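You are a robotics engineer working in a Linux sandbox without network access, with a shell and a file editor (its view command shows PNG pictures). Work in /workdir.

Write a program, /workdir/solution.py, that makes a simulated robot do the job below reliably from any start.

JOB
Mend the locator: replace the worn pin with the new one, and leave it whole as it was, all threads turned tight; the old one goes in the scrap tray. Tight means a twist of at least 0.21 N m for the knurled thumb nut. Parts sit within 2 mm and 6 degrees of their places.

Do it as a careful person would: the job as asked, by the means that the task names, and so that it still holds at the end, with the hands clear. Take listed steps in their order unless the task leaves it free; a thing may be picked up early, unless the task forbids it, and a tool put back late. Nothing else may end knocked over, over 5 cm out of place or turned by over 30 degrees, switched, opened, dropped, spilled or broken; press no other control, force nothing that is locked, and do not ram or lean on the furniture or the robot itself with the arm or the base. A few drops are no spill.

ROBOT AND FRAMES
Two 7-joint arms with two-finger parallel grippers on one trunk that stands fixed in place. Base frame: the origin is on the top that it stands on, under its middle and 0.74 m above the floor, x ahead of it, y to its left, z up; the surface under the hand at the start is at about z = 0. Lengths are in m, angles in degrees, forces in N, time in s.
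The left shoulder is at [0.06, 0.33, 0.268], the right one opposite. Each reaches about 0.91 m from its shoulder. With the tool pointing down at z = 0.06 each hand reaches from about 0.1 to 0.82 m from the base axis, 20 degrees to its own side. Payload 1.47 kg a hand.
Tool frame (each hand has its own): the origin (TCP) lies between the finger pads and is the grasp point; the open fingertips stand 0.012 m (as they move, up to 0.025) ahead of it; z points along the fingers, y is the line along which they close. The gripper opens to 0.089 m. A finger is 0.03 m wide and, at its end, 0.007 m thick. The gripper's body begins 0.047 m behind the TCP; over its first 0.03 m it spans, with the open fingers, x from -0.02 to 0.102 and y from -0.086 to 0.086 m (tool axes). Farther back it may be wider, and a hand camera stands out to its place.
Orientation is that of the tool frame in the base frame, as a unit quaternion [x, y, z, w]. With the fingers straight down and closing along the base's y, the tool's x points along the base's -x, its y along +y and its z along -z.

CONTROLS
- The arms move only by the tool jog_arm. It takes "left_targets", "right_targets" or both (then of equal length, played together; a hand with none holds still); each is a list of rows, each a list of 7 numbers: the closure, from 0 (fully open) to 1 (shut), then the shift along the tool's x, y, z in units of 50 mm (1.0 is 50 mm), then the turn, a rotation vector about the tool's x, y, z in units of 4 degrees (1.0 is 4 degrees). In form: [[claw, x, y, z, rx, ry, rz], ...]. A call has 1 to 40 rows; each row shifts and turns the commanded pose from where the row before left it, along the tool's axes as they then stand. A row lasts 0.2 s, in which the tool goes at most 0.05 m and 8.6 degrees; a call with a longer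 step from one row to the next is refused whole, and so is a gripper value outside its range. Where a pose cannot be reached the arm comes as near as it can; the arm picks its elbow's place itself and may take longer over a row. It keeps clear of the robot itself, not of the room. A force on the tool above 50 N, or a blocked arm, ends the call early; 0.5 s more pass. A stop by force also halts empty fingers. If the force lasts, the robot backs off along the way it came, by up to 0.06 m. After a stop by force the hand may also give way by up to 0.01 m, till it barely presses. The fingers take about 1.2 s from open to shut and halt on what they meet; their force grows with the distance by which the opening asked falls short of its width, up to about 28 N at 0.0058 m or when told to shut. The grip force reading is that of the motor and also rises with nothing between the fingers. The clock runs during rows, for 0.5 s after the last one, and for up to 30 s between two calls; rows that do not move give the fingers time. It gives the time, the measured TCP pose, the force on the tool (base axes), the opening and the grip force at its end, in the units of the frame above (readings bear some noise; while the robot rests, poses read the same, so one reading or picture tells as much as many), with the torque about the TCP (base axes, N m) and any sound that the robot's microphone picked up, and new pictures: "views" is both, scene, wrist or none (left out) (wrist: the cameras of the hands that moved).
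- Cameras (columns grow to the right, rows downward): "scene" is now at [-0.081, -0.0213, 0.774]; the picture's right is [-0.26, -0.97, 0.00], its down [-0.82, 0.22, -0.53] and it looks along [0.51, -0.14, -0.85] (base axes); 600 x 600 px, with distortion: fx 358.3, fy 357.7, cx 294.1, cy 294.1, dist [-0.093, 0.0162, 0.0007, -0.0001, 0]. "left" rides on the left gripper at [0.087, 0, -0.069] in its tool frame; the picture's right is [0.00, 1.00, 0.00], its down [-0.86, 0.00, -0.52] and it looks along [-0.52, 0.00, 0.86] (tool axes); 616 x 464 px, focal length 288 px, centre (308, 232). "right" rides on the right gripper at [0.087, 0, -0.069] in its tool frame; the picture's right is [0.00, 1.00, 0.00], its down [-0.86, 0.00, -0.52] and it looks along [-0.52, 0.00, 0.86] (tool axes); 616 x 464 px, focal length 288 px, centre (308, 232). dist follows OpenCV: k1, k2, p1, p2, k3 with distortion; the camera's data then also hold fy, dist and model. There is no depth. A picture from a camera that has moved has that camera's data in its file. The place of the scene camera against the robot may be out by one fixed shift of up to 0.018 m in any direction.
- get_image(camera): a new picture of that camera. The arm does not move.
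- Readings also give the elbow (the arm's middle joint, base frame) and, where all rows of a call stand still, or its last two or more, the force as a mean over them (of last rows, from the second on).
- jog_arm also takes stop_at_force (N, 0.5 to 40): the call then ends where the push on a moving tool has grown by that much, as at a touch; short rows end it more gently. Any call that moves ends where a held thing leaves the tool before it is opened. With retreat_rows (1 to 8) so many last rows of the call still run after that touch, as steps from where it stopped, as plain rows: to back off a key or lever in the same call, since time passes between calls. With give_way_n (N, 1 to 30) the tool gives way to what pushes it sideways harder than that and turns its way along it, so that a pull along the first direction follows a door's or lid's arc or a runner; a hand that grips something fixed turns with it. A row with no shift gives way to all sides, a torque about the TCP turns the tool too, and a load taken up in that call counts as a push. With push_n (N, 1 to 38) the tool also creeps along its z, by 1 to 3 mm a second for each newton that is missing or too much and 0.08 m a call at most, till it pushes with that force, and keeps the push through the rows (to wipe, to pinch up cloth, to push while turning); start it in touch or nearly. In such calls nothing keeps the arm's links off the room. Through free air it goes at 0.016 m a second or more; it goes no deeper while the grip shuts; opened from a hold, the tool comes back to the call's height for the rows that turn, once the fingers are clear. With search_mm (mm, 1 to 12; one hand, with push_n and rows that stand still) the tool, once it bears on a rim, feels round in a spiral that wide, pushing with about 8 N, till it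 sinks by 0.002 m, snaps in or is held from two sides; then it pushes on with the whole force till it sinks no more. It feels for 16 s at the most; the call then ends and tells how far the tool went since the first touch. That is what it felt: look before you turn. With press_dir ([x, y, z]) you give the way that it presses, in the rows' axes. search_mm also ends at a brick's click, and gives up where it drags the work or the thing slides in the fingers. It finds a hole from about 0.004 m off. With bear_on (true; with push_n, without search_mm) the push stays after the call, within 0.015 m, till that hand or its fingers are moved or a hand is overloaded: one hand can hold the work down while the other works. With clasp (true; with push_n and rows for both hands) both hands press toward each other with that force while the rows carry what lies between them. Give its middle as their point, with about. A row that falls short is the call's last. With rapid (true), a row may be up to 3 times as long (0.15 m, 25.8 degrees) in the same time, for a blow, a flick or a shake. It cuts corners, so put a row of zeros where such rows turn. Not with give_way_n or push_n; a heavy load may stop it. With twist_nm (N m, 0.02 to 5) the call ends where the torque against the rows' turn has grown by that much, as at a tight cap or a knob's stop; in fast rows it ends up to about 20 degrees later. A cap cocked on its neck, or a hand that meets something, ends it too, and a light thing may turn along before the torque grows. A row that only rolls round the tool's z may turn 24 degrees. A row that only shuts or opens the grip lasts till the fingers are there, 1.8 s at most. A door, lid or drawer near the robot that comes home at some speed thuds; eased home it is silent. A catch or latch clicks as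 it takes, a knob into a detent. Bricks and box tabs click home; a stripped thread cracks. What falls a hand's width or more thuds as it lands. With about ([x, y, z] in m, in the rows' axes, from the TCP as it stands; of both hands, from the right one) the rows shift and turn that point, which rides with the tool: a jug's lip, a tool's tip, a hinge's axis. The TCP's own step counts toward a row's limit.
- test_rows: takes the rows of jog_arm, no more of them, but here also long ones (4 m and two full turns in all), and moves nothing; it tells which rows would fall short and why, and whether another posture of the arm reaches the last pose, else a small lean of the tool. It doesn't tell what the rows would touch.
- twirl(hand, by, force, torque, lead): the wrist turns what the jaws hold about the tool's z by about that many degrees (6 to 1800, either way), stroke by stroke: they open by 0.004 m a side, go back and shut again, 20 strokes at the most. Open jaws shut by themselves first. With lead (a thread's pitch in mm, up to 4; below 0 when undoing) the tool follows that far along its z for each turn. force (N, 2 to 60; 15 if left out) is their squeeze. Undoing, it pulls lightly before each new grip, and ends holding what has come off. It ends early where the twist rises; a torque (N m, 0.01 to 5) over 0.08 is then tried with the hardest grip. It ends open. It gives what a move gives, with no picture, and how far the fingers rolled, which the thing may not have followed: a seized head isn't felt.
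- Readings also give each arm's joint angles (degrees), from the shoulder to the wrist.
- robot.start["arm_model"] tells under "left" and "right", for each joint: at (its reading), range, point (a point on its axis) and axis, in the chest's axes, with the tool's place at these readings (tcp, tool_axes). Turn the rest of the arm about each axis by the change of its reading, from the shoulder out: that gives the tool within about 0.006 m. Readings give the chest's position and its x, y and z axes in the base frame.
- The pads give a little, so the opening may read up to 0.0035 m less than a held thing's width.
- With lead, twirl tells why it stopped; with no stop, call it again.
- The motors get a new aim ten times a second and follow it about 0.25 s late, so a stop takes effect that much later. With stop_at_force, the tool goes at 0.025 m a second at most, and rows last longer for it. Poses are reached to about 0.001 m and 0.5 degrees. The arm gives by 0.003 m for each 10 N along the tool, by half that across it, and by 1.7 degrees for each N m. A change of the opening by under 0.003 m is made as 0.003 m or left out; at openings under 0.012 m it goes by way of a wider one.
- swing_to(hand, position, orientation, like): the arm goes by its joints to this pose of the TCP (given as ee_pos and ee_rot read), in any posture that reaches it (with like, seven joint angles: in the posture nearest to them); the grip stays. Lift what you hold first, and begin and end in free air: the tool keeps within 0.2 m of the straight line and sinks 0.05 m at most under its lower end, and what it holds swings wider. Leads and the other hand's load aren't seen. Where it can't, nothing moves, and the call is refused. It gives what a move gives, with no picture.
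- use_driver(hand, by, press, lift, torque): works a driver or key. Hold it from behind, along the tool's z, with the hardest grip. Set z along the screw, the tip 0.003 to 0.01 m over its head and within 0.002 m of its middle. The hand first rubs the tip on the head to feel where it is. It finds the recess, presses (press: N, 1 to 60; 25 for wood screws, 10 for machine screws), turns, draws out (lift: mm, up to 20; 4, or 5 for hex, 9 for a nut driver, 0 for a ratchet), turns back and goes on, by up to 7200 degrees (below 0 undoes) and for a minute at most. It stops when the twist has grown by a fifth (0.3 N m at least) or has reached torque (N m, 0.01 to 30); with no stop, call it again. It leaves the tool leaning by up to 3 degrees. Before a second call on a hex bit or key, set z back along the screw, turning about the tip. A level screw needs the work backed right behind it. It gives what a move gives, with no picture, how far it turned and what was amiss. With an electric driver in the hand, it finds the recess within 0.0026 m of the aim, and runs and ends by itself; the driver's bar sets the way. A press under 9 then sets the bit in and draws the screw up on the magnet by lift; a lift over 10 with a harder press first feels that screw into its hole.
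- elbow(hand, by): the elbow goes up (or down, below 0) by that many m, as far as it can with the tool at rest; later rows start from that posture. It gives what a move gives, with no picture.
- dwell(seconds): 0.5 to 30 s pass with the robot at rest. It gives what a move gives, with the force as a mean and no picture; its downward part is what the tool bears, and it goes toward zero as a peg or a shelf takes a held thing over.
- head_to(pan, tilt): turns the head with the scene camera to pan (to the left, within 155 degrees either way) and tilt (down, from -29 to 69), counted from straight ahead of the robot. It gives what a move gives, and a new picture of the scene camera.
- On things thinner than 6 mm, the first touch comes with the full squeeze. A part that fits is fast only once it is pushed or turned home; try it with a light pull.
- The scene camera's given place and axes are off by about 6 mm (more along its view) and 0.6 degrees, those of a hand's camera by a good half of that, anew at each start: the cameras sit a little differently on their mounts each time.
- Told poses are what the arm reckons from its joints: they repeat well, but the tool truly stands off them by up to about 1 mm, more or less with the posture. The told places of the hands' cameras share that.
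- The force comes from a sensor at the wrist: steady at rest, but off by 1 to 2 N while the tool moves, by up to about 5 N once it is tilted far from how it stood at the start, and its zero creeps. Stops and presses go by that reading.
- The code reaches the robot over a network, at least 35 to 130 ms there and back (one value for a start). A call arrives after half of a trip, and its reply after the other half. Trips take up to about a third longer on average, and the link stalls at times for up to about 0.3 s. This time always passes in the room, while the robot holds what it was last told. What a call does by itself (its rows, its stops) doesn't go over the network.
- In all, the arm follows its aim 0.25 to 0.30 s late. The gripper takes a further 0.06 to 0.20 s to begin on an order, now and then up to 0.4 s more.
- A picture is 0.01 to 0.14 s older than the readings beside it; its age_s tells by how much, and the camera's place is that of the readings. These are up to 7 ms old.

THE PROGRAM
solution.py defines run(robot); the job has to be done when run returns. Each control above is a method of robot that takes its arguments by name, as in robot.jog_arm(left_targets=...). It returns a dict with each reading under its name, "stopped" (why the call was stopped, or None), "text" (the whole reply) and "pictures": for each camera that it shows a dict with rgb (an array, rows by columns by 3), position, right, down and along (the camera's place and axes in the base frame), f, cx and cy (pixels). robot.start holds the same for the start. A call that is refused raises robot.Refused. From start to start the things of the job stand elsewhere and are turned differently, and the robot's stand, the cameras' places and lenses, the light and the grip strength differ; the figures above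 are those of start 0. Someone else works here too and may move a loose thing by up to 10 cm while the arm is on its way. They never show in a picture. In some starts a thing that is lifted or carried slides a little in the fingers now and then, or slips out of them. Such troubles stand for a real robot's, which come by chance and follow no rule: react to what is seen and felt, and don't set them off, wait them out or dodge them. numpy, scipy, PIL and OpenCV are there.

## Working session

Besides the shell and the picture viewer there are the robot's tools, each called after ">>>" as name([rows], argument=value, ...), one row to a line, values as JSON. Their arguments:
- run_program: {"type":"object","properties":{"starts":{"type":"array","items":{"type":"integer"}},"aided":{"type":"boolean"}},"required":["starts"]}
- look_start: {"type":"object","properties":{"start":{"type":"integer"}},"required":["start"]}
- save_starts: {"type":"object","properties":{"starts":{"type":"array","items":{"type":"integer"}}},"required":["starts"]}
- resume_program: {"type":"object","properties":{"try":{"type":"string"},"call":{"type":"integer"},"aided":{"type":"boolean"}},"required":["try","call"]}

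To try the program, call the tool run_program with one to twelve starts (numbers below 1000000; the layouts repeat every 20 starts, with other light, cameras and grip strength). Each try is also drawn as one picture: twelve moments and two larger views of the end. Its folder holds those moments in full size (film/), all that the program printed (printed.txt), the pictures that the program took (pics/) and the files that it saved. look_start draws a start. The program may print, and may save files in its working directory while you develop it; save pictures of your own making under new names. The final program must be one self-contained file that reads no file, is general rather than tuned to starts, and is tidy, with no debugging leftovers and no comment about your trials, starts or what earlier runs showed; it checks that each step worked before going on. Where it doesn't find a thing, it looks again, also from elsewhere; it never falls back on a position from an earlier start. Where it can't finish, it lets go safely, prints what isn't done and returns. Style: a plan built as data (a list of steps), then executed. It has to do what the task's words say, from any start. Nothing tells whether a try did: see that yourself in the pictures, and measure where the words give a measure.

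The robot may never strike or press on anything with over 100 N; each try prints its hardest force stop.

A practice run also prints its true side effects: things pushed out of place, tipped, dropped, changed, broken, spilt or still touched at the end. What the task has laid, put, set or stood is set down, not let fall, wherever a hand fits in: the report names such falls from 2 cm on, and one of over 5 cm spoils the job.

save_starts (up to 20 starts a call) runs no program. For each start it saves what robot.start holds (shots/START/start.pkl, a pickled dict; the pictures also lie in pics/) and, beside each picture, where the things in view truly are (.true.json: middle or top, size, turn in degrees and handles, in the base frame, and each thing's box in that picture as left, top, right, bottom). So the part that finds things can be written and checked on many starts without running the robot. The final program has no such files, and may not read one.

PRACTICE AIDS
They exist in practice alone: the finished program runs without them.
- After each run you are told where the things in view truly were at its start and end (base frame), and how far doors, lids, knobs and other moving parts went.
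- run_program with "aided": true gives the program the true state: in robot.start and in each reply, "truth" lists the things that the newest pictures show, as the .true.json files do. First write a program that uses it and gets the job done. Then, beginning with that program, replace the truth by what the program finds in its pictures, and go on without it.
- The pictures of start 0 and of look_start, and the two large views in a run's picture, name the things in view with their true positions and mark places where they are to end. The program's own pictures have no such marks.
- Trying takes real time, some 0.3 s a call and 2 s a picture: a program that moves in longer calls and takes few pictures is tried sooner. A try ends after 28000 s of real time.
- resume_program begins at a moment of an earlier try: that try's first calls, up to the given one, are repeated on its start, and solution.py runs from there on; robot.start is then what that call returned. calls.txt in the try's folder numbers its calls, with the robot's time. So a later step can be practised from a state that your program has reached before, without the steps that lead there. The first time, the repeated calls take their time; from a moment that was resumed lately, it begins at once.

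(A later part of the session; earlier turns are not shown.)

```bash
cd /workdir; sed -n '331,$p' dev/p4_job.py; cat dev/p5_plan.py; cat dev/hooks.py; cat dev/resume.sh
```

```text
            part.grip, _ = held_pose(self.look(hand), part, fresh=True)

    def check_grip(self, part):
        """Makes sure that the part is still held, and measures how it has slid."""
        hand = part.hand
        if hand.opening < part.width - 0.006:
            raise Trouble(f"the {part.name} slipped out of the fingers")
        view = self.look(hand)
        part.grip, share = held_pose(view, part)
        if share < 0.3:
            raise Trouble(f"the {part.name} is not seen properly in the fingers")

    def stance_for(self, part, point, roll, tilt):
        """The stance that brings the held part's foot over the point, and its lowest edge to the point's height."""
        pose = compose(Pose(attitude(roll, tilt), np.zeros(3)), part.grip)
        return Stance(point - at_height(pose.at, apply(pose, part.corners)[:, 2].min()), roll, tilt)

    def foot(self, part):
        """The height of the held part's lowest edge."""
        return apply(compose(part.hand.pose, part.grip), part.corners)[:, 2].min()

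    def let_go(self, part):
        hand = part.hand
        part.pose, part.hand, hand.part = compose(hand.pose, part.grip), None, None
        hand.open_to(part.width + (0.007 if part.is_nut and part.seated else 0.016))
        hand.glide(self.above(hand, hand.stance), step=0.015)

    def free_spots(self, part):
        """Places on the table with room for the part and the hand, best first."""
        hand, heights, cells = part.hand, self.heights(), self.chart.cells
        room = ndimage.distance_transform_edt(heights < 0.002) * Chart.CELL - np.abs(part.corners[:, :2]).max()
        space = ndimage.distance_transform_edt(heights < 0.06) * Chart.CELL
        brink = ndimage.distance_transform_edt(~self.chart.beside_table()) * Chart.CELL
        score = (2 * np.minimum(space, 0.21) + 3 * np.minimum(room, 0.06) + 1.5 * np.minimum(brink, 0.12)
                 - 0.25 * np.linalg.norm(cells - self.locator.at[:2], axis=-1)
                 - 3 * np.maximum(np.abs(hand.reach(cells) - 0.44) - 0.12, 0))
        score[room < 0.015] = -np.inf
        for _ in range(12):
            best = np.unravel_index(score.argmax(), score.shape)
            if np.isfinite(score[best]):
                yield np.r_[cells[best], 0]
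            score[np.linalg.norm(cells - cells[best], axis=-1) < 0.04] = -np.inf

    def landing(self, part, points, rolls, tilt):
        """The first of the stances for leaving the part that is clear and in reach."""
        hand, heights = part.hand, ndimage.maximum_filter(self.heights(), 3)
        for point in points:
            for roll in rolls(point):
                stance = self.stance_for(part, point, roll, tilt)
                if (self.chart.headroom(heights, GRIPPER_BODY, stance) > 0.002
                        and self.can_get_to(hand, raised(stance, 0.003))):
                    return stance
        raise Trouble(f"there is no place to leave the {part.name}")

    def lower(self, part, level):
        """Lowers the held part until it or the fingers touch, and lets go."""
        self.check_grip(part)
        part.hand.feel(level - 0.008 - self.foot(part), 3)
        if self.foot(part) > level + 0.014:
            raise Trouble(f"something is in the way under the {part.name}")
        self.let_go(part)
        part.pose = laid(part, part.pose, level)

    def set_down(self, part):
        """Leaves the held part on a free place of the table, as near to upright as the grip allows."""
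        hand = part.hand
        tilts = [tilt for _, tilt in self.resting_tilts(part, part.grip) if tilt >= TABLE_TILTS[0]] + [0]
        stance = self.landing(part, self.free_spots(part), lambda point: sorted(
            hand.rolls_like(hand.roll, point, 45), key=lambda roll: abs(roll - hand.roll)), tilts[0])
        self.travel(hand, raised(stance, 0.015))
        self.lower(part, 0.0)
        part.lost = not self.confirm(self.look(hand), part)

    def fetch(self, part):
        """Ends with the part held so that it can be fitted; rights it on the table if need be."""
        for _ in range(5):
            if not part.hand:
                self.take(part)
            lack, tilt = (self.resting_tilts(part, part.grip) + [(1, 0)])[0]
            if lack == 0 and (part.is_pin or abs(tilt) < 6):
                return tilt
            self.set_down(part)
        raise Trouble(f"the {part.name} could not be taken squarely")

    # ------------------------------------------------------------ nuts

    def over_nut(self, nut, wrist):
        """Brings open jaws down round a nut on its stud."""
        hand = self.hands[0]
        axis = apply(hand.locator, nut.seat.at)
        stance = Stance(at_height(axis, STROKE_Z), hand.roll_at(axis, wrist), 0)
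        if np.linalg.norm(hand.aim.at - stance.at) > 0.01:
            hand.open_to(STROKE_OPENING)
            self.travel(hand, raised(stance, 0.045)._replace(roll=hand.roll_at(axis, -60)))
            hand.twist(stance.roll - hand.roll)
            hand.settle(raised(stance, 0.025))
            if hand.feel(-0.025, 5):
                raise Trouble(f"the fingers met something on their way to the {nut.name}")
        else:
            hand.open_to(STROKE_OPENING)
            hand.twist(stance.roll - hand.roll)
        hand.settle(stance, 0.0008)
        hand.open_to(0)
        if abs(hand.opening - nut.width + 0.001) > 0.004:
            raise Trouble(f"the fingers did not close on the {nut.name}")
        return hand

    def comes_off(self, hand, level):
        """Pulls lightly on the gripped nut, which the tool holds at about this level."""
        hand.glide(raised(hand.stance, level + 0.003 - hand.aim.at[2]), step=0.002)
        return hand.pose.at[2] > level + 0.0018

    def unscrew(self, nut):
        """Turns a nut off its stud, and ends holding it."""
        for _ in range(14):
            hand = self.over_nut(nut, STROKE / 2)
            level = hand.pose.at[2] + PITCH * STROKE / 360
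            if hand.twist(-STROKE, -PITCH * STROKE / 360):
                raise Trouble(f"the {nut.name} does not turn")
            if self.comes_off(hand, level):
                axis = apply(hand.locator, nut.seat.at)
                self.note_grip(hand, nut, placed(*axis[:2], THREAD_START + hand.pose.at[2] - level))
                nut.seated = False
                hand.glide(raised(hand.stance, 0.012), step=0.004)
                hand.twist(hand.roll_at(axis, -70) - hand.roll)
                hand.glide(self.above(hand, hand.stance))
                return self.check_grip(nut)
        raise Trouble(f"the {nut.name} does not come off")

    def start_nut(self, nut):
        """Sets a held nut on its stud and turns until the thread has caught."""
        hand = nut.hand
        axis = apply(hand.locator, nut.seat.at)
        roll = hand.roll_at(axis, -STROKE / 2)
        self.travel(hand, self.above(hand, self.stance_for(nut, at_height(axis, STUD_TOP), roll, 0)))
        self.check_grip(nut)
        for peck in PECKS:
            over = self.stance_for(nut, at_height(axis, STUD_TOP + 0.003) + [*peck, 0], roll, 0)
            hand.settle(over)
            hand.feel(THREAD_START - 0.008 - self.foot(nut), 2.5, 0.002)
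            level = hand.pose.at[2] - PITCH * STROKE / 360
            if self.foot(nut) < STUD_TOP - 0.001:
                hand.glide(raised(hand.stance, -0.001))
                hand.twist(STROKE, PITCH * STROKE / 360, twist_nm=0.15)
                if not self.comes_off(hand, level):
                    nut.pose, nut.seated, nut.hand, hand.part = compose(self.locator, nut.seat), True, None, None
                    return
                hand.glide(raised(hand.stance, 0.005))
                hand.twist(roll - hand.roll)
            hand.glide(raised(hand.stance, 0.004))
            self.check_grip(nut)
        raise Trouble(f"the {nut.name} does not catch on its thread")

    def screw_on(self, name):
        nut = self.parts[name]
        if not nut.seated:
            self.fetch(nut)
            self.start_nut(nut)
        for _ in range(14):
            hand = self.over_nut(nut, -STROKE / 2)
            if hand.twist(STROKE, PITCH * STROKE / 360, twist_nm=0.1):
                return self.tighten(name)
        raise Trouble(f"the {name} does not draw tight")

    def tighten(self, name):
        """Turns a nut on in small steps until the wrist feels a firm twist."""
        nut = self.parts[name]
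        hand = self.over_nut(nut, -60)
        slack, twists = hand.reading("torque")[2], [0.0]
        while twists[-1] < FIRM and len(twists) < 25:
            hand.twist(6 if twists[-1] < 0.12 else 3)
            twists.append(hand.reading("torque")[2] - slack)
        hand.twist(-1)
        hand.open_to(STROKE_OPENING)
        hand.glide(raised(hand.stance, 0.045), step=0.015)
        if np.mean(sorted(twists)[-2:]) < TIGHT + 0.04:
            raise Trouble(f"the {name} is not tight")
        self.check_seat(hand, nut)

    # ------------------------------------------------------------ steps

    def take_off(self, name):
        """Takes a part off the locator and leaves it on the table."""
        part = self.parts[name]
        if part.lost:
            self.search(part)
        if part.seated and part.is_nut:
            self.unscrew(part)
        elif not part.hand and (part.seated or part.pose.at[2] > 0.05):
            self.take(part)
        if part.hand:
            self.set_down(part)

    def scrap(self, name):
        """Lays a pin in the scrap tray."""
        pin = self.parts[name]
        if pin.lost:
            self.search(pin)
        if not pin.hand and self.in_tray(pin):
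            return
        tilt = self.fetch(pin)
        hand = pin.hand
        for _ in range(4):
            tray = self.tray
            along = compose(Pose(attitude(0, tilt), np.zeros(3)), pin.grip).axes[:, 2]
            stance = self.landing(pin, [at_height(tray.at, TRAY_FLOOR)], lambda point: [
                roll for quarter in (0, 90) for roll in
                hand.rolls_like(quarter - heading(tray.axes[:, 0]), point, 180)], tilt)
            stance = stance._replace(at=stance.at - 0.052 * turn("z", -stance.roll) @ (along * [1, 1, 0]))
            self.travel(hand, self.above(hand, stance, 0.04))
            view = self.look(hand)
            if view.share_of("green", TRAY, tray) < 0.1 and view.share_of("red", TRAY, tray) > 0.2:
                break
            self.find_tray(hand)
        else:
            raise Trouble("the scrap tray is not where it seemed to be")
        self.lower(pin, TRAY_FLOOR)
        self.check_scrap(name)

    def find_tray(self, hand):
        if not any(self.note_tray([view]) for view in self.scan(hand)):
            raise Trouble("the scrap tray was not found")

    def in_tray(self, pin):
        ends = apply(invert(self.tray), apply(pin.pose, [[0, 0, 0], [0, 0, 0.09]]))
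        return np.all(np.abs(ends) < [0.075, 0.06, 0.035])

    def check_scrap(self, name):
        pin = self.parts[name]
        hand = self.hands[0]
        self.travel(hand, self.above(hand, Stance(at_height(self.tray.at, 0.16), hand.roll_at(self.tray.at, -70), 0)))
        view = self.look(hand)
        matches = view.spot(pin.shape, list(pin.rests(TRAY_FLOOR)))
        pin.lost = not self.note_tray([view]) or not matches or matches[0].score < 0.5
        if not pin.lost:
            pin.pose = matches[0].pose
        if pin.lost or not self.in_tray(pin):
            pin.lost = True
            raise Trouble(f"the {name} is not seen in the tray")

    def put_on(self, name):
        """Fits the pin, the plate or the block; where it hangs on a rim, tries a little aside."""
        part = self.parts[name]
        if part.seated:
            return self.check_seat(self.hands[0], part)
        tilt = self.fetch(part)
        hand = part.hand
        seat = compose(hand.locator, part.seat)
        if part.is_bar:
            length = attitude(0, tilt) @ part.grip.axes[:, 0]
            rolls = hand.rolls_like(heading(length) - heading(seat.axes[:, 0]), seat.at, 180)
            rim, trials = PIN_TOP, [(0, 0, yaw) for yaw in (0, 1.2, -1.2, 2.4, -2.4, 3.6, -3.6)]
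        else:
            rolls = hand.rolls_like(-heading(seat.axes[:, 0]), seat.at, 180 if abs(tilt) < 6 else 45)
            rim, trials = POST_TOP, [(*peck, 0) for peck in PECKS]
        stance = self.landing(part, [at_height(seat.at, seat.at[2] + 0.002)], lambda point: rolls, tilt)
        self.travel(hand, self.above(hand, stance, 0.012))
        self.check_grip(part)
        for x, y, yaw in trials:
            tilt = self.resting_tilts(part, part.grip)[0][1]
            hand.settle(self.stance_for(part, at_height(seat.at, rim + 0.003) + [x, y, 0], stance.roll + yaw, tilt))
            if self.slide_home(part, seat.at[2]):
                part.seated = True
                self.let_go(part)
                part.pose = compose(self.locator, part.seat)
                return self.check_seat(hand, part)
            hand.feel(rim + 0.004 - self.foot(part), 20)
            self.check_grip(part)
        raise Trouble(f"the {name} does not go on")

    def slide_home(self, part, level):
        """Presses the held part gently down for as long as it goes on; True if it has reached the level."""
        while True:
            before = self.foot(part)
            part.hand.feel(level - 0.003 - before, 6)
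            if self.foot(part) < level + 0.0015:
                return True
            if before - self.foot(part) < 0.001:
                return self.foot(part) < level + 0.011

    def check_seat(self, hand, part):
        """Sees from the pictures that a part sits down in its place."""
        view, seat = self.look(hand), compose(hand.locator, part.seat)
        rise, share = seated_rise(view, part, seat, [(other.shape, compose(hand.locator, other.seat)) for other in
                                                     self.parts.values() if other.seated and other is not part])
        if share < 0.4 or abs(rise) > 0.002:
            raise Trouble(f"the {part.name} is not seen to sit in its place")

    def withdraw(self):
        for hand in self.hands:
            self.park(hand)

    def recover(self):
        """After trouble: notes what has been lost, and gets the hands clear."""
        for hand in self.hands:
            part = hand.part
            if part and hand.opening < part.width - 0.006:
                part.pose, part.hand, hand.part = compose(hand.pose, part.grip), None, None
                part.lost, part.seated = True, False
            if not hand.parked:
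                if not hand.part and hand.closure > 0.9:
                    hand.open_to(hand.opening + 0.008)
                hand.feel(self.above(hand, hand.stance).at[2] - hand.aim.at[2], 20)


# ---------------------------------------------------------------- the plan

Step = namedtuple("Step", "aim skill arguments")

PLAN = [
    Step("find the locator, the new pin and the scrap tray", Job.survey, ()),
    Step("take off the first nut", Job.take_off, ("first nut",)),
    Step("take off the second nut", Job.take_off, ("second nut",)),
    Step("take off the rest block", Job.take_off, ("rest block",)),
    Step("take off the keeper plate", Job.take_off, ("keeper plate",)),
    Step("lay the worn pin in the scrap tray", Job.scrap, ("worn pin",)),
    Step("fit the new pin", Job.put_on, ("new pin",)),
    Step("fit the keeper plate", Job.put_on, ("keeper plate",)),
    Step("fit the rest block", Job.put_on, ("rest block",)),
    Step("screw on the first nut", Job.screw_on, ("first nut",)),
    Step("screw on the second nut", Job.screw_on, ("second nut",)),
    Step("take the hands clear", Job.withdraw, ()),
]
ATTEMPTS = 5


def carry_out(job, step):
    """Does a step, trying again after trouble; False if it could not be done."""
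    for attempt in range(ATTEMPTS):
        try:
            if attempt:
                job.recover()
            step.skill(job, *step.arguments)
            return True
        except Trouble as trouble:
            print(f"{step.aim}: {trouble}")
    return False


def run(robot):
    job = Job(robot)
    for number, step in enumerate(PLAN):
        if not carry_out(job, step):
            print("Not done: " + "; ".join(left.aim for left in PLAN[number:]))
            return
    print("The locator is mended.")


# ======== DEV HOOKS
import json as _json, sys as _sys, time as _time
np.set_printoptions(precision=4, suppress=True, linewidth=200)
_f=lambda v,k=1:'('+' '.join(f'{x:.{k}f}' for x in v)+')'
_T=[0]; _TR={}
def _log(*a):
    with open('moves.txt','a') as o: print(f'[{_T[0]:.0f}]',*a,file=o)
def _who(k=3):
    fr=_sys._getframe(2); out=[]
    while fr and len(out)<k:
        n=fr.f_code.co_name
        if n=='carry_out': break
        if n not in ('jog','follow','glide','look','<lambda>','<genexpr>') and n[0]!='_': out.append(n)
        fr=fr.f_back
    return '<'.join(out)
def _jog(s,rows,_j=Hand.jog,**kw):
    st='EXC'
    try:
        st=_j(s,rows,**kw); return st
    finally:
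        r=s.reply; n=s.name; _T[0]=r['time']
        _log(f"{_who()} {n[0]} {_f(s.pose.at*1000)} r{wrap(90-heading(s.pose.axes[:,1])):.1f} t{np.degrees(np.arctan2(s.pose.axes[2,0],-s.pose.axes[2,2])):.1f} F{_f(r[n+'_force'])} T{r[n+'_torque'][2]:.2f} w{s.opening*1000:.1f} q{_f(r[n+'_joint angles'],0)} {str(r['stopped'] or '')[:32]} {' '.join(l[:80] for l in r['text'].splitlines() if 'sound' in l or 'heard' in l)}")
Hand.jog=_jog
_n=[0]
def _look(s):
    r=s.robot.get_image(camera=s.name); p=r['pictures'][s.name]; _n[0]+=1
    v=View(s.camera,p,s.pose.at,s.opening); v.number=_n[0]; v.truth=r.get('truth')
    cv2.imwrite(f'v{_n[0]:03d}.png',np.ascontiguousarray(p['rgb'][...,::-1]))
    held=s.part and dict(name=s.part.name,axes=s.part.grip.axes.tolist(),at=s.part.grip.at.tolist())
    with open('views.jsonl','a') as o:
        print(_json.dumps(dict(n=_n[0],who=_who(),hand=s.name,time=_T[0],at=list(s.pose.at),opening=s.opening,mount=list(s.camera.mount),held=held,loc=s.locator and [*s.locator.at,heading(s.locator.axes[:,0])],pic={k:(np.asarray(x).tolist()) for k,x in p.items() if k!='rgb'},truth=r.get('truth'))),file=o)
    _log(f"VIEW {_n[0]} {_who()}")
    return v
Hand.look=_look
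def _can(s,st,_c=Hand.can_follow):
    ok=_c(s,st)
    if not ok: _log('CANNOT',s.name,_f(np.hstack(st[-1]),3),_who())
    return ok
Hand.can_follow=_can
def _err(view,part,pose):
    key={'brass':'pin' if part.is_pin else 'nut','blue':'plate','dark':'worn' if part.is_pin else 'block'}[part.shape.colour]
    if key=='pin': key='new pin'
    c=apply(pose,[0,0,part.corners[:,2].max()/2]); ts=[t for t in (view.truth or []) if key in t['name']]
    if not ts: return ''
    t=min(ts,key=lambda t:np.linalg.norm(t['centre']-c))
    return f"ERR{_f((c-t['centre'])*1000)} yaw{wrap(heading(pose.axes[:,0])-t['yaw'],180):.1f} ttilt{t.get('tilt')}"
_ps=lambda p:f"{_f(p.at*1000)} yaw{heading(p.axes[:,0]):.1f} up{_f(p.axes[:,2],2)}"
def held_pose(view,part,_h=held_pose,**k):
    g,sh=_h(view,part,**k); u=g.axes[:,2]
    _log(f"HELD {part.name} {sh:.2f} d{_f((apply(g,part.hold)-apply(part.grip,part.hold))*1000)} hold{_f(apply(g,part.hold)*1000)} lean{np.degrees(np.arctan2(u[0],-u[2])):.1f}",_err(view,part,compose(view.tool,g)))
    return g,sh
def _confirm(s,view,part,_c=Job.confirm):
    b=part.pose; ok=_c(s,view,part); _log(f"CONFIRM {part.name} {ok} ov{view.overlap(part.shape,part.pose):.2f} sh{_SH[0]:.2f} d{_f((part.pose.at-b.at)*1000)} {_ps(part.pose)}",_err(view,part,part.pose)); return ok
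Job.confirm=_confirm
_SH=[0]
def fit(*a,_fit=fit,**k):
    r=_fit(*a,**k); _SH[0]=r[1]; return r
def seated_rise(view,part,seat,others,_s=seated_rise):
    r=_s(view,part,seat,others); _log(f"SEAT {part.name} rise{r[0]*1000:.1f} sh{r[1]:.2f}",_err(view,part,seat)); return r
def calibrate(views,rough,_c=calibrate):
    r=_c(views,rough); _log('CAL',f'{r.score:.2f}',_ps(r.pose),_f(views[0].camera.mount*[1,1,1,1e3,1e3,1e3],2)); return r
def measure(views,part,point,levels,_m=measure):
    r=_m(views,part,point,levels); _log('MEASURE',part.name,_f(point*1000),levels,r and f'{r.score:.2f} {_ps(r.pose)} {_err(views[-1],part,r.pose)}'); return r
def _tray(s,views,_c=Job.note_tray):
    ok=_c(s,views); _log('TRAY',ok,s.tray and _ps(s.tray)); return ok
Job.note_tray=_tray
def carry_out(job,step,_c=carry_out):
    if PLAN.index(step)<_FROM[0]: return True
    _log('=====',step.aim,'calls',_CALLS[0]); _dump(job,PLAN.index(step)); ok=_c(job,step)
    cv2.imwrite(f'chart{PLAN.index(step):02d}.png',cv2.applyColorMap((job.heights()/.28*255).clip(0,255).astype(np.uint8),cv2.COLORMAP_JET)[::-1,::-1].copy())
    return ok
def _init(s,m,_i=Trouble.__init__): _i(s,m); _log('TROUBLE',m)
Trouble.__init__=_init
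import pickle as _pk, zlib as _z, base64 as _b
_FROM=[0]; _CALLS=[0]; _STATE=[None]
class _R:
    def __init__(s,r): s._r=r; s.start=r.start; s.Refused=r.Refused
    def __getattr__(s,n):
        f=getattr(s._r,n)
        def g(**k): _CALLS[0]+=1; return f(**k)
        return g
_P=lambda p:p and tuple(p); _U=lambda p:p and Pose(*p)
def _dump(j,k):
    st=dict(k=k,calls=_CALLS[0],unseen=j.chart.unseen,poses=[_P(p) for p in (j.locator,j.tray,j.holder)],
      hands=[(h.reply|{'pictures':None},h.shoulder,h.camera.mount,h.camera.table,_P(h.locator),h.parked,h.closure,h.roll,h.tilt,_P(h.aim)) for h in j.hands],
      parts={n:(_P(p.pose),p.seated,p.lost) for n,p in j.parts.items()})
    open(f'state{k:02d}.b64','wb').write(_b.b64encode(_z.compress(_pk.dumps(st))))
def _jinit(j,robot,_i=Job.__init__):
    st=_STATE[0] and _pk.loads(_z.decompress(_b.b64decode(_STATE[0])))
    robot=_R(robot)
    if st:
        robot.start={**st['hands'][0][0],'arm_model':{n:{'point':[[.06,y,0]]} for n,y in (('right',-.33),('left',.33))}}
    _i(j,robot)
    if st:
        _FROM[0]=st['k']; _CALLS[0]=st['calls']; j.chart.unseen=st['unseen']; j.locator,j.tray,j.holder=map(_U,st['poses'])
        for h,v in zip(j.hands,st['hands']):
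            h.reply,h.shoulder,h.camera.mount,h.camera.table,l,h.parked,h.closure,h.roll,h.tilt,a=v; h.locator=_U(l); h.aim=_U(a)
        for n,(p,se,lo) in st['parts'].items(): q=j.parts[n]; q.pose=_U(p); q.seated=se; q.lost=lo
Job.__init__=_jinit
#!/bin/bash
# resume.sh RUN STEP : builds solution.py that goes on from that step; prints the call number
cd /workdir; f=runs/$1/state$(printf %02d $2).b64
echo "_STATE[0]='$(cat $f)'" > /tmp/state.py; dev/build.sh "/tmp/state.py $3"
python -c "
import pickle,zlib,base64;print('call',pickle.loads(zlib.decompress(base64.b64decode(open('$f').read())))['calls'])"
```

```bash
cd /workdir; grep -n "=====" runs/015_start1/moves.txt; awk '/===== screw on the first/,0' runs/015_start1/moves.txt | cut -c1-150 | grep -v "settle<" | sed 's/ q(.*)//' | head -150
```

```text
1:[0] ===== lay the worn pin in the scrap tray calls 226
23:[427] ===== fit the new pin calls 246
51:[461] ===== fit the keeper plate calls 270
83:[500] ===== fit the rest block calls 299
109:[533] ===== screw on the first nut calls 322
202:[672] ===== screw on the second nut calls 410
282:[798] ===== take the hands clear calls 485
[533] ===== screw on the first nut calls 322
[535] open_to<approach<take r (335.1 49.6 180.2) r89.8 t0.2 F(-0.1 -0.1 0.0) T0.02 w48.1  
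[539] travel<approach<take r (394.1 -403.0 55.2) r119.9 t0.3 F(0.0 0.1 0.0) T0.02 w48.1  
[539] VIEW 18 approach<take<fetch
[539] CONFIRM first nut True ov0.94 sh1.00 d(-0.1 -0.2 0.0) (395.7 -402.9 0.0) yaw-69.7 up(0.00 0.00 1.00) ERR(-0.3 0.1 0.0) yaw38.3 ttilt0
[545] feel<take<fetch r (395.8 -402.5 27.6) r119.7 t-0.2 F(-0.2 -0.3 -0.1) T0.03 w48.1  
[547] open_to<take<fetch r (396.0 -402.4 27.8) r119.9 t-0.1 F(-0.1 -0.3 0.1) T0.03 w27.2  
[547] VIEW 19 note_grip<take<fetch
[547] HELD first nut 0.98 d(-0.1 0.0 -0.0) hold(-0.7 0.0 15.8) lean-0.1 ERR(-0.3 -0.0 0.0) yaw38.3 ttilt0
[549] feel<take<fetch r (395.7 -402.3 45.2) r119.9 t-0.1 F(0.1 -0.2 -0.9) T0.02 w27.2  
[549] VIEW 20 check_grip<take<fetch
[549] HELD first nut 1.00 d(0.0 0.0 -0.0) hold(-0.6 0.0 15.7) lean-0.0 ERR(0.4 0.1 0.5) yaw38.3 ttilt0
[555] travel<start_nut<screw_on r (333.8 8.8 210.9) r-11.0 t-0.1 F(0.0 -0.3 -0.6) T0.03 w27.2  
[555] VIEW 21 check_grip<start_nut<screw_on
[555] HELD first nut 0.86 d(-0.0 0.0 -0.2) hold(-0.7 0.0 15.5) lean-0.1 ERR(0.5 -0.1 1.4) yaw38.2 ttilt0
[562] feel<start_nut<screw_on r (334.5 8.1 167.2) r-10.9 t-0.0 F(-0.3 0.0 -0.1) T0.01 w27.2: t
[563] start_nut<screw_on r (334.5 8.1 167.1) r-10.9 t-0.0 F(-1.0 -0.9 2.4) T0.01 w27.2  
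[566] twist<start_nut<screw_on r (334.9 8.3 165.8) r-90.8 t0.0 F(0.2 -0.5 3.1) T0.05 w25.6  
[567] comes_off<start_nut<screw_on r (334.8 8.3 165.8) r-90.8 t0.1 F(3.6 3.1 -6.0) T0.00 w25.6  
[569] open_to<over_nut<screw_on r (334.9 8.3 165.7) r-90.8 t0.1 F(-0.1 -0.3 0.1) T0.02 w35.2  
[572] twist<over_nut<screw_on r (334.4 7.6 169.1) r-11.0 t-0.2 F(0.2 -0.3 0.3) T0.01 w35.2  
[575] open_to<over_nut<screw_on r (334.8 7.9 165.3) r-10.7 t-0.1 F(-0.3 -0.5 -0.1) T0.01 w27.2  
[579] twist<screw_on r (335.1 8.1 164.5) r-90.6 t0.1 F(0.0 -0.7 0.8) T0.05 w25.6  
[580] open_to<over_nut<screw_on r (335.0 8.1 164.4) r-90.6 t0.1 F(-0.1 -0.3 0.2) T0.02 w35.2  
[583] twist<over_nut<screw_on r (335.2 7.8 163.9) r-11.1 t-0.1 F(-0.2 -0.2 -0.1) T0.01 w35.2  
[586] open_to<over_nut<screw_on r (334.8 8.1 165.1) r-10.8 t-0.2 F(-0.1 -0.7 -0.1) T0.00 w27.2  
[591] twist<screw_on r (335.0 8.1 164.1) r-90.8 t0.2 F(-0.1 -0.3 -0.2) T0.01 w25.6  
[592] open_to<over_nut<screw_on r (335.0 8.1 164.0) r-90.8 t0.2 F(0.1 0.0 0.1) T0.01 w35.2  
[595] twist<over_nut<screw_on r (334.6 8.5 163.5) r-11.0 t-0.2 F(-0.1 -0.5 0.0) T0.02 w35.2  
[598] open_to<over_nut<screw_on r (335.2 8.1 165.5) r-10.7 t-0.1 F(-0.5 -0.1 0.1) T0.00 w27.2  
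[602] twist<screw_on r (334.8 7.7 164.7) r-90.6 t0.2 F(-1.2 -3.6 3.8) T0.04 w26.0  
[604] open_to<over_nut<screw_on r (334.7 7.8 164.7) r-90.5 t0.1 F(0.1 0.0 -0.2) T0.01 w35.2  
[607] twist<over_nut<screw_on r (335.2 8.7 163.6) r-11.1 t0.1 F(0.0 -0.3 0.1) T0.01 w35.2  
[609] open_to<over_nut<screw_on r (335.1 8.0 164.6) r-10.8 t0.1 F(0.4 -1.3 0.4) T0.00 w27.2  
[613] twist<screw_on r (334.8 8.0 163.8) r-90.6 t0.1 F(-0.3 -0.7 -0.2) T-0.02 w26.8  
[614] open_to<over_nut<screw_on r (334.8 8.0 163.8) r-90.8 t0.1 F(0.1 -0.6 0.3) T0.01 w34.8  
[618] twist<over_nut<screw_on r (335.3 7.9 164.0) r-11.1 t-0.1 F(0.1 -0.6 0.0) T0.01 w34.8  
[620] open_to<over_nut<screw_on r (335.6 8.3 165.1) r-10.8 t-0.1 F(-0.2 0.1 0.0) T0.00 w27.6  
[624] twist<screw_on r (335.0 7.1 163.7) r-90.7 t0.2 F(-0.8 -4.6 2.2) T0.04 w26.0  
[626] open_to<over_nut<screw_on r (334.9 7.2 163.6) r-90.5 t0.3 F(-0.1 -0.4 0.0) T0.01 w35.2  
[629] twist<over_nut<screw_on r (334.7 8.1 163.8) r-10.9 t-0.1 F(0.1 -0.3 -0.1) T0.01 w35.2  
[632] open_to<over_nut<screw_on r (335.0 8.1 165.4) r-11.1 t-0.1 F(-0.1 -0.9 0.1) T-0.02 w27.2  
[636] twist<screw_on r (334.9 8.3 164.5) r-91.1 t-0.1 F(-0.7 -1.3 2.4) T0.04 w26.0  
[637] open_to<over_nut<screw_on r (334.8 8.2 163.4) r-91.0 t-0.1 F(-0.1 -0.3 0.0) T0.01 w35.2  
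[640] twist<over_nut<screw_on r (335.1 8.1 163.9) r-11.1 t-0.1 F(-0.3 -0.4 -0.1) T0.01 w35.2  
[643] open_to<over_nut<screw_on r (335.2 8.1 165.0) r-11.0 t-0.1 F(0.2 -1.5 0.4) T-0.01 w27.2  
[646] twist<screw_on r (335.0 8.7 164.1) r-91.0 t0.1 F(0.2 -0.9 0.2) T0.05 w26.0  
[648] open_to<over_nut<screw_on r (335.0 8.7 164.0) r-91.0 t0.1 F(0.1 -0.4 0.1) T0.01 w35.2  
[651] twist<over_nut<screw_on r (335.2 7.9 163.5) r-11.3 t0.1 F(0.0 -0.3 0.0) T0.00 w35.2  
[653] open_to<over_nut<screw_on r (335.4 8.3 164.8) r-10.9 t0.1 F(0.0 -1.6 0.4) T-0.01 w27.2  
[654] twist<screw_on r (335.6 8.1 164.8) r12.0 t0.1 F(-0.2 -0.1 0.2) T-0.19 w26.4: t 
[655] open_to<over_nut<tighten r (335.6 8.1 164.8) r11.9 t0.1 F(0.1 -0.3 0.2) T0.01 w35.5  
[656] twist<over_nut<tighten r (335.7 8.1 164.6) r69.0 t0.1 F(0.0 -0.3 0.1) T0.00 w35.5  
[659] open_to<over_nut<tighten r (335.2 7.8 165.6) r68.7 t0.1 F(-0.3 -0.6 0.2) T0.05 w27.2  
[660] twist<tighten<screw_on r (334.7 8.2 165.5) r74.3 t0.0 F(0.2 -0.1 -0.1) T0.25 w27.2  
[660] twist<tighten<screw_on r (334.7 8.3 165.4) r77.5 t0.2 F(0.2 -0.6 0.1) T0.24 w27.6  
[661] twist<tighten<screw_on r (334.7 8.4 165.4) r80.4 t0.2 F(0.1 -0.3 0.1) T0.23 w27.6  
[662] twist<tighten<screw_on r (334.7 8.4 165.4) r83.5 t0.2 F(0.1 -0.3 0.1) T0.20 w27.9  
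[663] twist<tighten<screw_on r (334.7 8.5 165.4) r86.4 t0.2 F(-0.1 -0.1 -0.1) T0.17 w27.9  
[664] twist<tighten<screw_on r (334.7 8.6 165.3) r89.5 t0.2 F(0.2 -0.1 -0.1) T0.14 w27.9  
[665] twist<tighten<screw_on r (334.8 8.6 165.3) r95.6 t0.2 F(-0.2 -0.5 0.3) T0.08 w27.6  
[666] twist<tighten<screw_on r (334.8 8.6 165.3) r101.9 t0.2 F(0.0 -0.2 0.1) T-0.01 w27.2  
[666] twist<tighten<screw_on r (334.9 8.5 165.3) r108.1 t0.2 F(-0.3 -0.4 0.1) T-0.08 w26.0  
[667] twist<tighten<screw_on r (335.0 8.7 165.3) r113.3 t0.2 F(0.3 -0.6 0.2) T0.34 w26.0  
[668] twist<tighten<screw_on r (335.2 8.8 165.2) r116.1 t0.2 F(0.4 -0.8 0.4) T0.45 w26.0  
[669] twist<tighten<screw_on r (335.3 8.8 165.2) r116.0 t0.2 F(-0.2 -0.1 0.1) T-0.04 w26.0  
[670] open_to<tighten<screw_on r (335.3 8.8 165.1) r115.9 t0.2 F(0.3 -0.5 0.1) T0.01 w35.2  
[672] tighten<screw_on r (334.9 8.1 211.0) r116.0 t0.2 F(0.0 -0.1 -0.2) T0.01 w35.2  
[672] VIEW 22 check_seat<tighten<screw_on
[672] SEAT first nut rise0.3 sh0.97 ERR(0.2 0.2 0.0) yaw-87.9 ttilt0
[672] ===== screw on the second nut calls 410
[674] open_to<approach<take r (334.7 8.1 210.5) r115.9 t0.2 F(0.0 -0.1 0.1) T0.01 w48.5  
[678] travel<approach<take r (369.8 -492.2 58.5) r134.6 t0.1 F(0.2 -0.2 0.1) T0.01 w48.5  
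[678] VIEW 23 approach<take<fetch
[678] CONFIRM second nut True ov0.95 sh1.00 d(-0.5 0.0 0.0) (367.6 -492.3 0.0) yaw-70.0 up(0.00 0.00 1.00) ERR(-0.4 -0.3 0.0) yaw31.0 ttilt0
[682] feel<take<fetch r (368.0 -492.2 28.3) r135.1 t-0.1 F(-0.1 -0.2 0.5) T0.00 w48.5  
[684] open_to<take<fetch r (368.0 -492.5 27.7) r135.1 t-0.1 F(0.0 -0.5 0.9) T0.01 w27.2  
[684] VIEW 24 note_grip<take<fetch
[684] HELD second nut 0.96 d(-0.5 0.0 -0.1) hold(-0.6 0.0 15.6) lean-0.0 ERR(-0.4 0.1 0.1) yaw31.0 ttilt0
[686] feel<take<fetch r (367.4 -491.8 45.2) r135.1 t-0.1 F(0.0 -0.3 -0.4) T0.00 w27.2  
[686] VIEW 25 check_grip<take<fetch
[686] HELD second nut 1.00 d(0.0 0.0 0.0) hold(-0.6 0.0 15.6) lean0.0 ERR(-0.0 -0.2 -0.4) yaw31.0 ttilt0
[694] travel<start_nut<screw_on r (334.7 91.8 212.7) r-17.0 t-0.0 F(0.1 -0.3 -0.3) T0.00 w27.2  
[694] VIEW 26 check_grip<start_nut<screw_on
[694] HELD second nut 1.00 d(-0.0 0.0 -0.1) hold(-0.7 0.0 15.5) lean-0.0 ERR(0.4 -0.0 0.2) yaw31.1 ttilt0
[700] feel<start_nut<screw_on r (334.5 92.1 167.0) r-17.0 t-0.0 F(0.1 -0.5 0.7) T0.01 w27.2: 
[700] start_nut<screw_on r (334.5 92.1 167.0) r-17.0 t-0.0 F(-0.4 -1.3 2.6) T0.02 w27.2  
[704] twist<start_nut<screw_on r (335.0 91.8 165.9) r-96.6 t0.1 F(2.0 0.9 2.5) T0.03 w27.2  
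[705] comes_off<start_nut<screw_on r (335.0 91.8 165.9) r-96.6 t0.1 F(4.7 4.8 -4.8) T0.03 w27.2  
[707] open_to<over_nut<screw_on r (335.0 91.8 165.8) r-96.6 t0.1 F(-0.2 -0.2 -0.2) T0.01 w35.2  
[710] twist<over_nut<screw_on r (333.6 92.6 168.3) r-17.0 t0.1 F(-0.2 -0.1 0.0) T0.00 w35.2  
[714] open_to<over_nut<screw_on r (336.0 92.6 164.9) r-17.2 t0.1 F(-0.2 -1.8 0.4) T0.01 w25.6  
[718] twist<screw_on r (334.9 93.3 164.2) r-96.6 t-0.0 F(-2.6 0.6 0.2) T0.04 w25.6  
[720] open_to<over_nut<screw_on r (336.1 92.5 164.1) r-96.6 t-0.0 F(-0.2 0.0 0.2) T0.01 w35.2  
[723] twist<over_nut<screw_on r (335.6 92.6 164.2) r-17.2 t-0.1 F(-0.2 -0.3 0.0) T0.01 w35.2  
[725] open_to<over_nut<screw_on r (335.7 92.4 165.2) r-16.9 t-0.1 F(0.0 -0.3 0.1) T0.00 w27.2  
[729] twist<screw_on r (334.9 91.8 164.3) r-96.8 t-0.2 F(-3.0 -2.3 0.9) T0.03 w26.0  
[730] open_to<over_nut<screw_on r (336.1 92.2 164.1) r-97.1 t-0.1 F(-0.4 -0.2 0.1) T0.01 w35.2  
[734] twist<over_nut<screw_on r (336.2 92.4 164.0) r-17.2 t-0.1 F(-0.2 -0.3 0.0) T0.01 w35.2  
[736] open_to<over_nut<screw_on r (334.8 92.2 164.7) r-16.9 t-0.1 F(0.0 -1.0 0.5) T-0.01 w27.2  
[741] twist<screw_on r (334.9 92.4 163.8) r-97.1 t-0.2 F(0.0 -0.3 0.2) T0.04 w27.2  
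[742] open_to<over_nut<screw_on r (335.0 92.4 163.9) r-96.9 t-0.2 F(0.0 -0.1 0.0) T0.01 w35.2  
[745] twist<over_nut<screw_on r (335.2 91.6 163.6) r-17.0 t-0.0 F(-0.1 -0.9 0.1) T0.01 w35.2  
[749] open_to<over_nut<screw_on r (334.9 92.3 165.4) r-17.0 t-0.0 F(0.2 0.3 0.4) T0.00 w27.9  
[753] twist<screw_on r (335.0 92.1 164.5) r-96.6 t-0.0 F(-0.3 -0.3 0.1) T0.03 w27.9  
[754] open_to<over_nut<screw_on r (335.1 92.1 164.5) r-96.6 t-0.0 F(-0.1 -0.3 -0.1) T0.00 w35.2  
[758] twist<over_nut<screw_on r (335.8 92.0 164.5) r-17.0 t0.2 F(0.2 -0.1 0.3) T0.00 w35.2  
[760] open_to<over_nut<screw_on r (335.4 92.3 165.4) r-16.8 t0.2 F(0.0 -0.3 0.2) T0.00 w27.6  
[763] twist<screw_on r (335.0 92.6 164.6) r-96.6 t0.1 F(0.0 0.1 0.3) T-0.02 w27.6  
[764] open_to<over_nut<screw_on r (335.0 92.5 164.5) r-96.6 t0.1 F(-0.1 -0.3 0.3) T0.00 w34.8  
[768] twist<over_nut<screw_on r (334.8 92.3 164.4) r-17.0 t-0.1 F(0.0 -0.2 0.1) T0.00 w34.8  
[770] open_to<over_nut<screw_on r (334.9 92.0 165.4) r-16.7 t-0.1 F(0.0 -1.0 0.3) T0.00 w26.0  
[773] twist<screw_on r (334.9 91.9 164.4) r-96.8 t-0.2 F(-0.3 -0.2 0.1) T0.03 w26.0  
[775] open_to<over_nut<screw_on r (334.9 91.9 164.3) r-96.8 t-0.2 F(-0.1 -0.5 0.2) T0.01 w35.2  
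[778] twist<over_nut<screw_on r (335.0 92.9 163.9) r-17.2 t-0.1 F(0.0 -0.5 0.2) T0.01 w35.2  
[780] open_to<over_nut<screw_on r (335.5 92.5 164.9) r-16.8 t0.0 F(0.0 -1.9 0.4) T-0.01 w27.2  
[784] twist<screw_on r (335.0 92.0 164.1) r-150.0 t-0.1 F(-0.2 -0.5 0.3) T-0.13 w26.0:  
[785] open_to<over_nut<tighten r (334.9 92.0 164.1) r-150.0 t-0.1 F(0.0 -0.3 0.2) T0.02 w35.2  
[787] twist<over_nut<tighten r (334.8 92.2 164.2) r62.9 t0.0 F(0.0 -0.3 0.3) T0.01 w35.2  
[789] open_to<over_nut<tighten r (334.9 92.1 165.0) r63.3 t0.0 F(0.1 -0.3 0.0) T0.00 w27.6  
[790] twist<tighten<screw_on r (334.9 92.0 165.0) r69.2 t-0.0 F(-0.4 -0.3 0.2) T-0.03 w26.8  
[791] twist<tighten<screw_on r (334.9 92.2 165.0) r75.0 t-0.0 F(0.6 0.0 0.1) T0.15 w26.0  
[792] twist<tighten<screw_on r (334.9 92.3 165.0) r77.8 t-0.0 F(0.6 -0.3 0.2) T0.22 w26.0  
[792] twist<tighten<screw_on r (334.9 92.3 165.0) r80.6 t-0.1 F(0.5 -0.2 0.1) T0.18 w26.0  
[793] twist<tighten<screw_on r (334.9 92.4 165.0) r83.5 t-0.1 F(0.5 -0.6 0.5) T0.28 w26.0  
[794] twist<tighten<screw_on r (334.9 92.5 165.0) r86.5 t-0.1 F(0.2 -0.3 0.4) T0.33 w26.0  
[795] twist<tighten<screw_on r (334.9 92.4 165.0) r86.4 t-0.1 F(-0.2 -0.2 0.4) T-0.10 w26.0  
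[796] open_to<tighten<screw_on r (334.9 92.4 164.9) r86.4 t-0.1 F(-0.1 -0.5 0.0) T0.01 w35.2  
[798] tighten<screw_on r (334.5 92.7 210.7) r86.4 t-0.0 F(-0.2 -0.2 0.1) T0.00 w35.2  
[798] VIEW 27 check_seat<tighten<screw_on
[798] SEAT second nut rise-0.2 sh1.00 ERR(0.1 0.2 0.0) yaw63.1 ttilt0
[798] ===== take the hands clear calls 485
[802] park<withdraw r (278.9 -480.2 359.7) r114.3 t-0.2 F(0.2 0.1 0.2) T0.01 w35.2  
```

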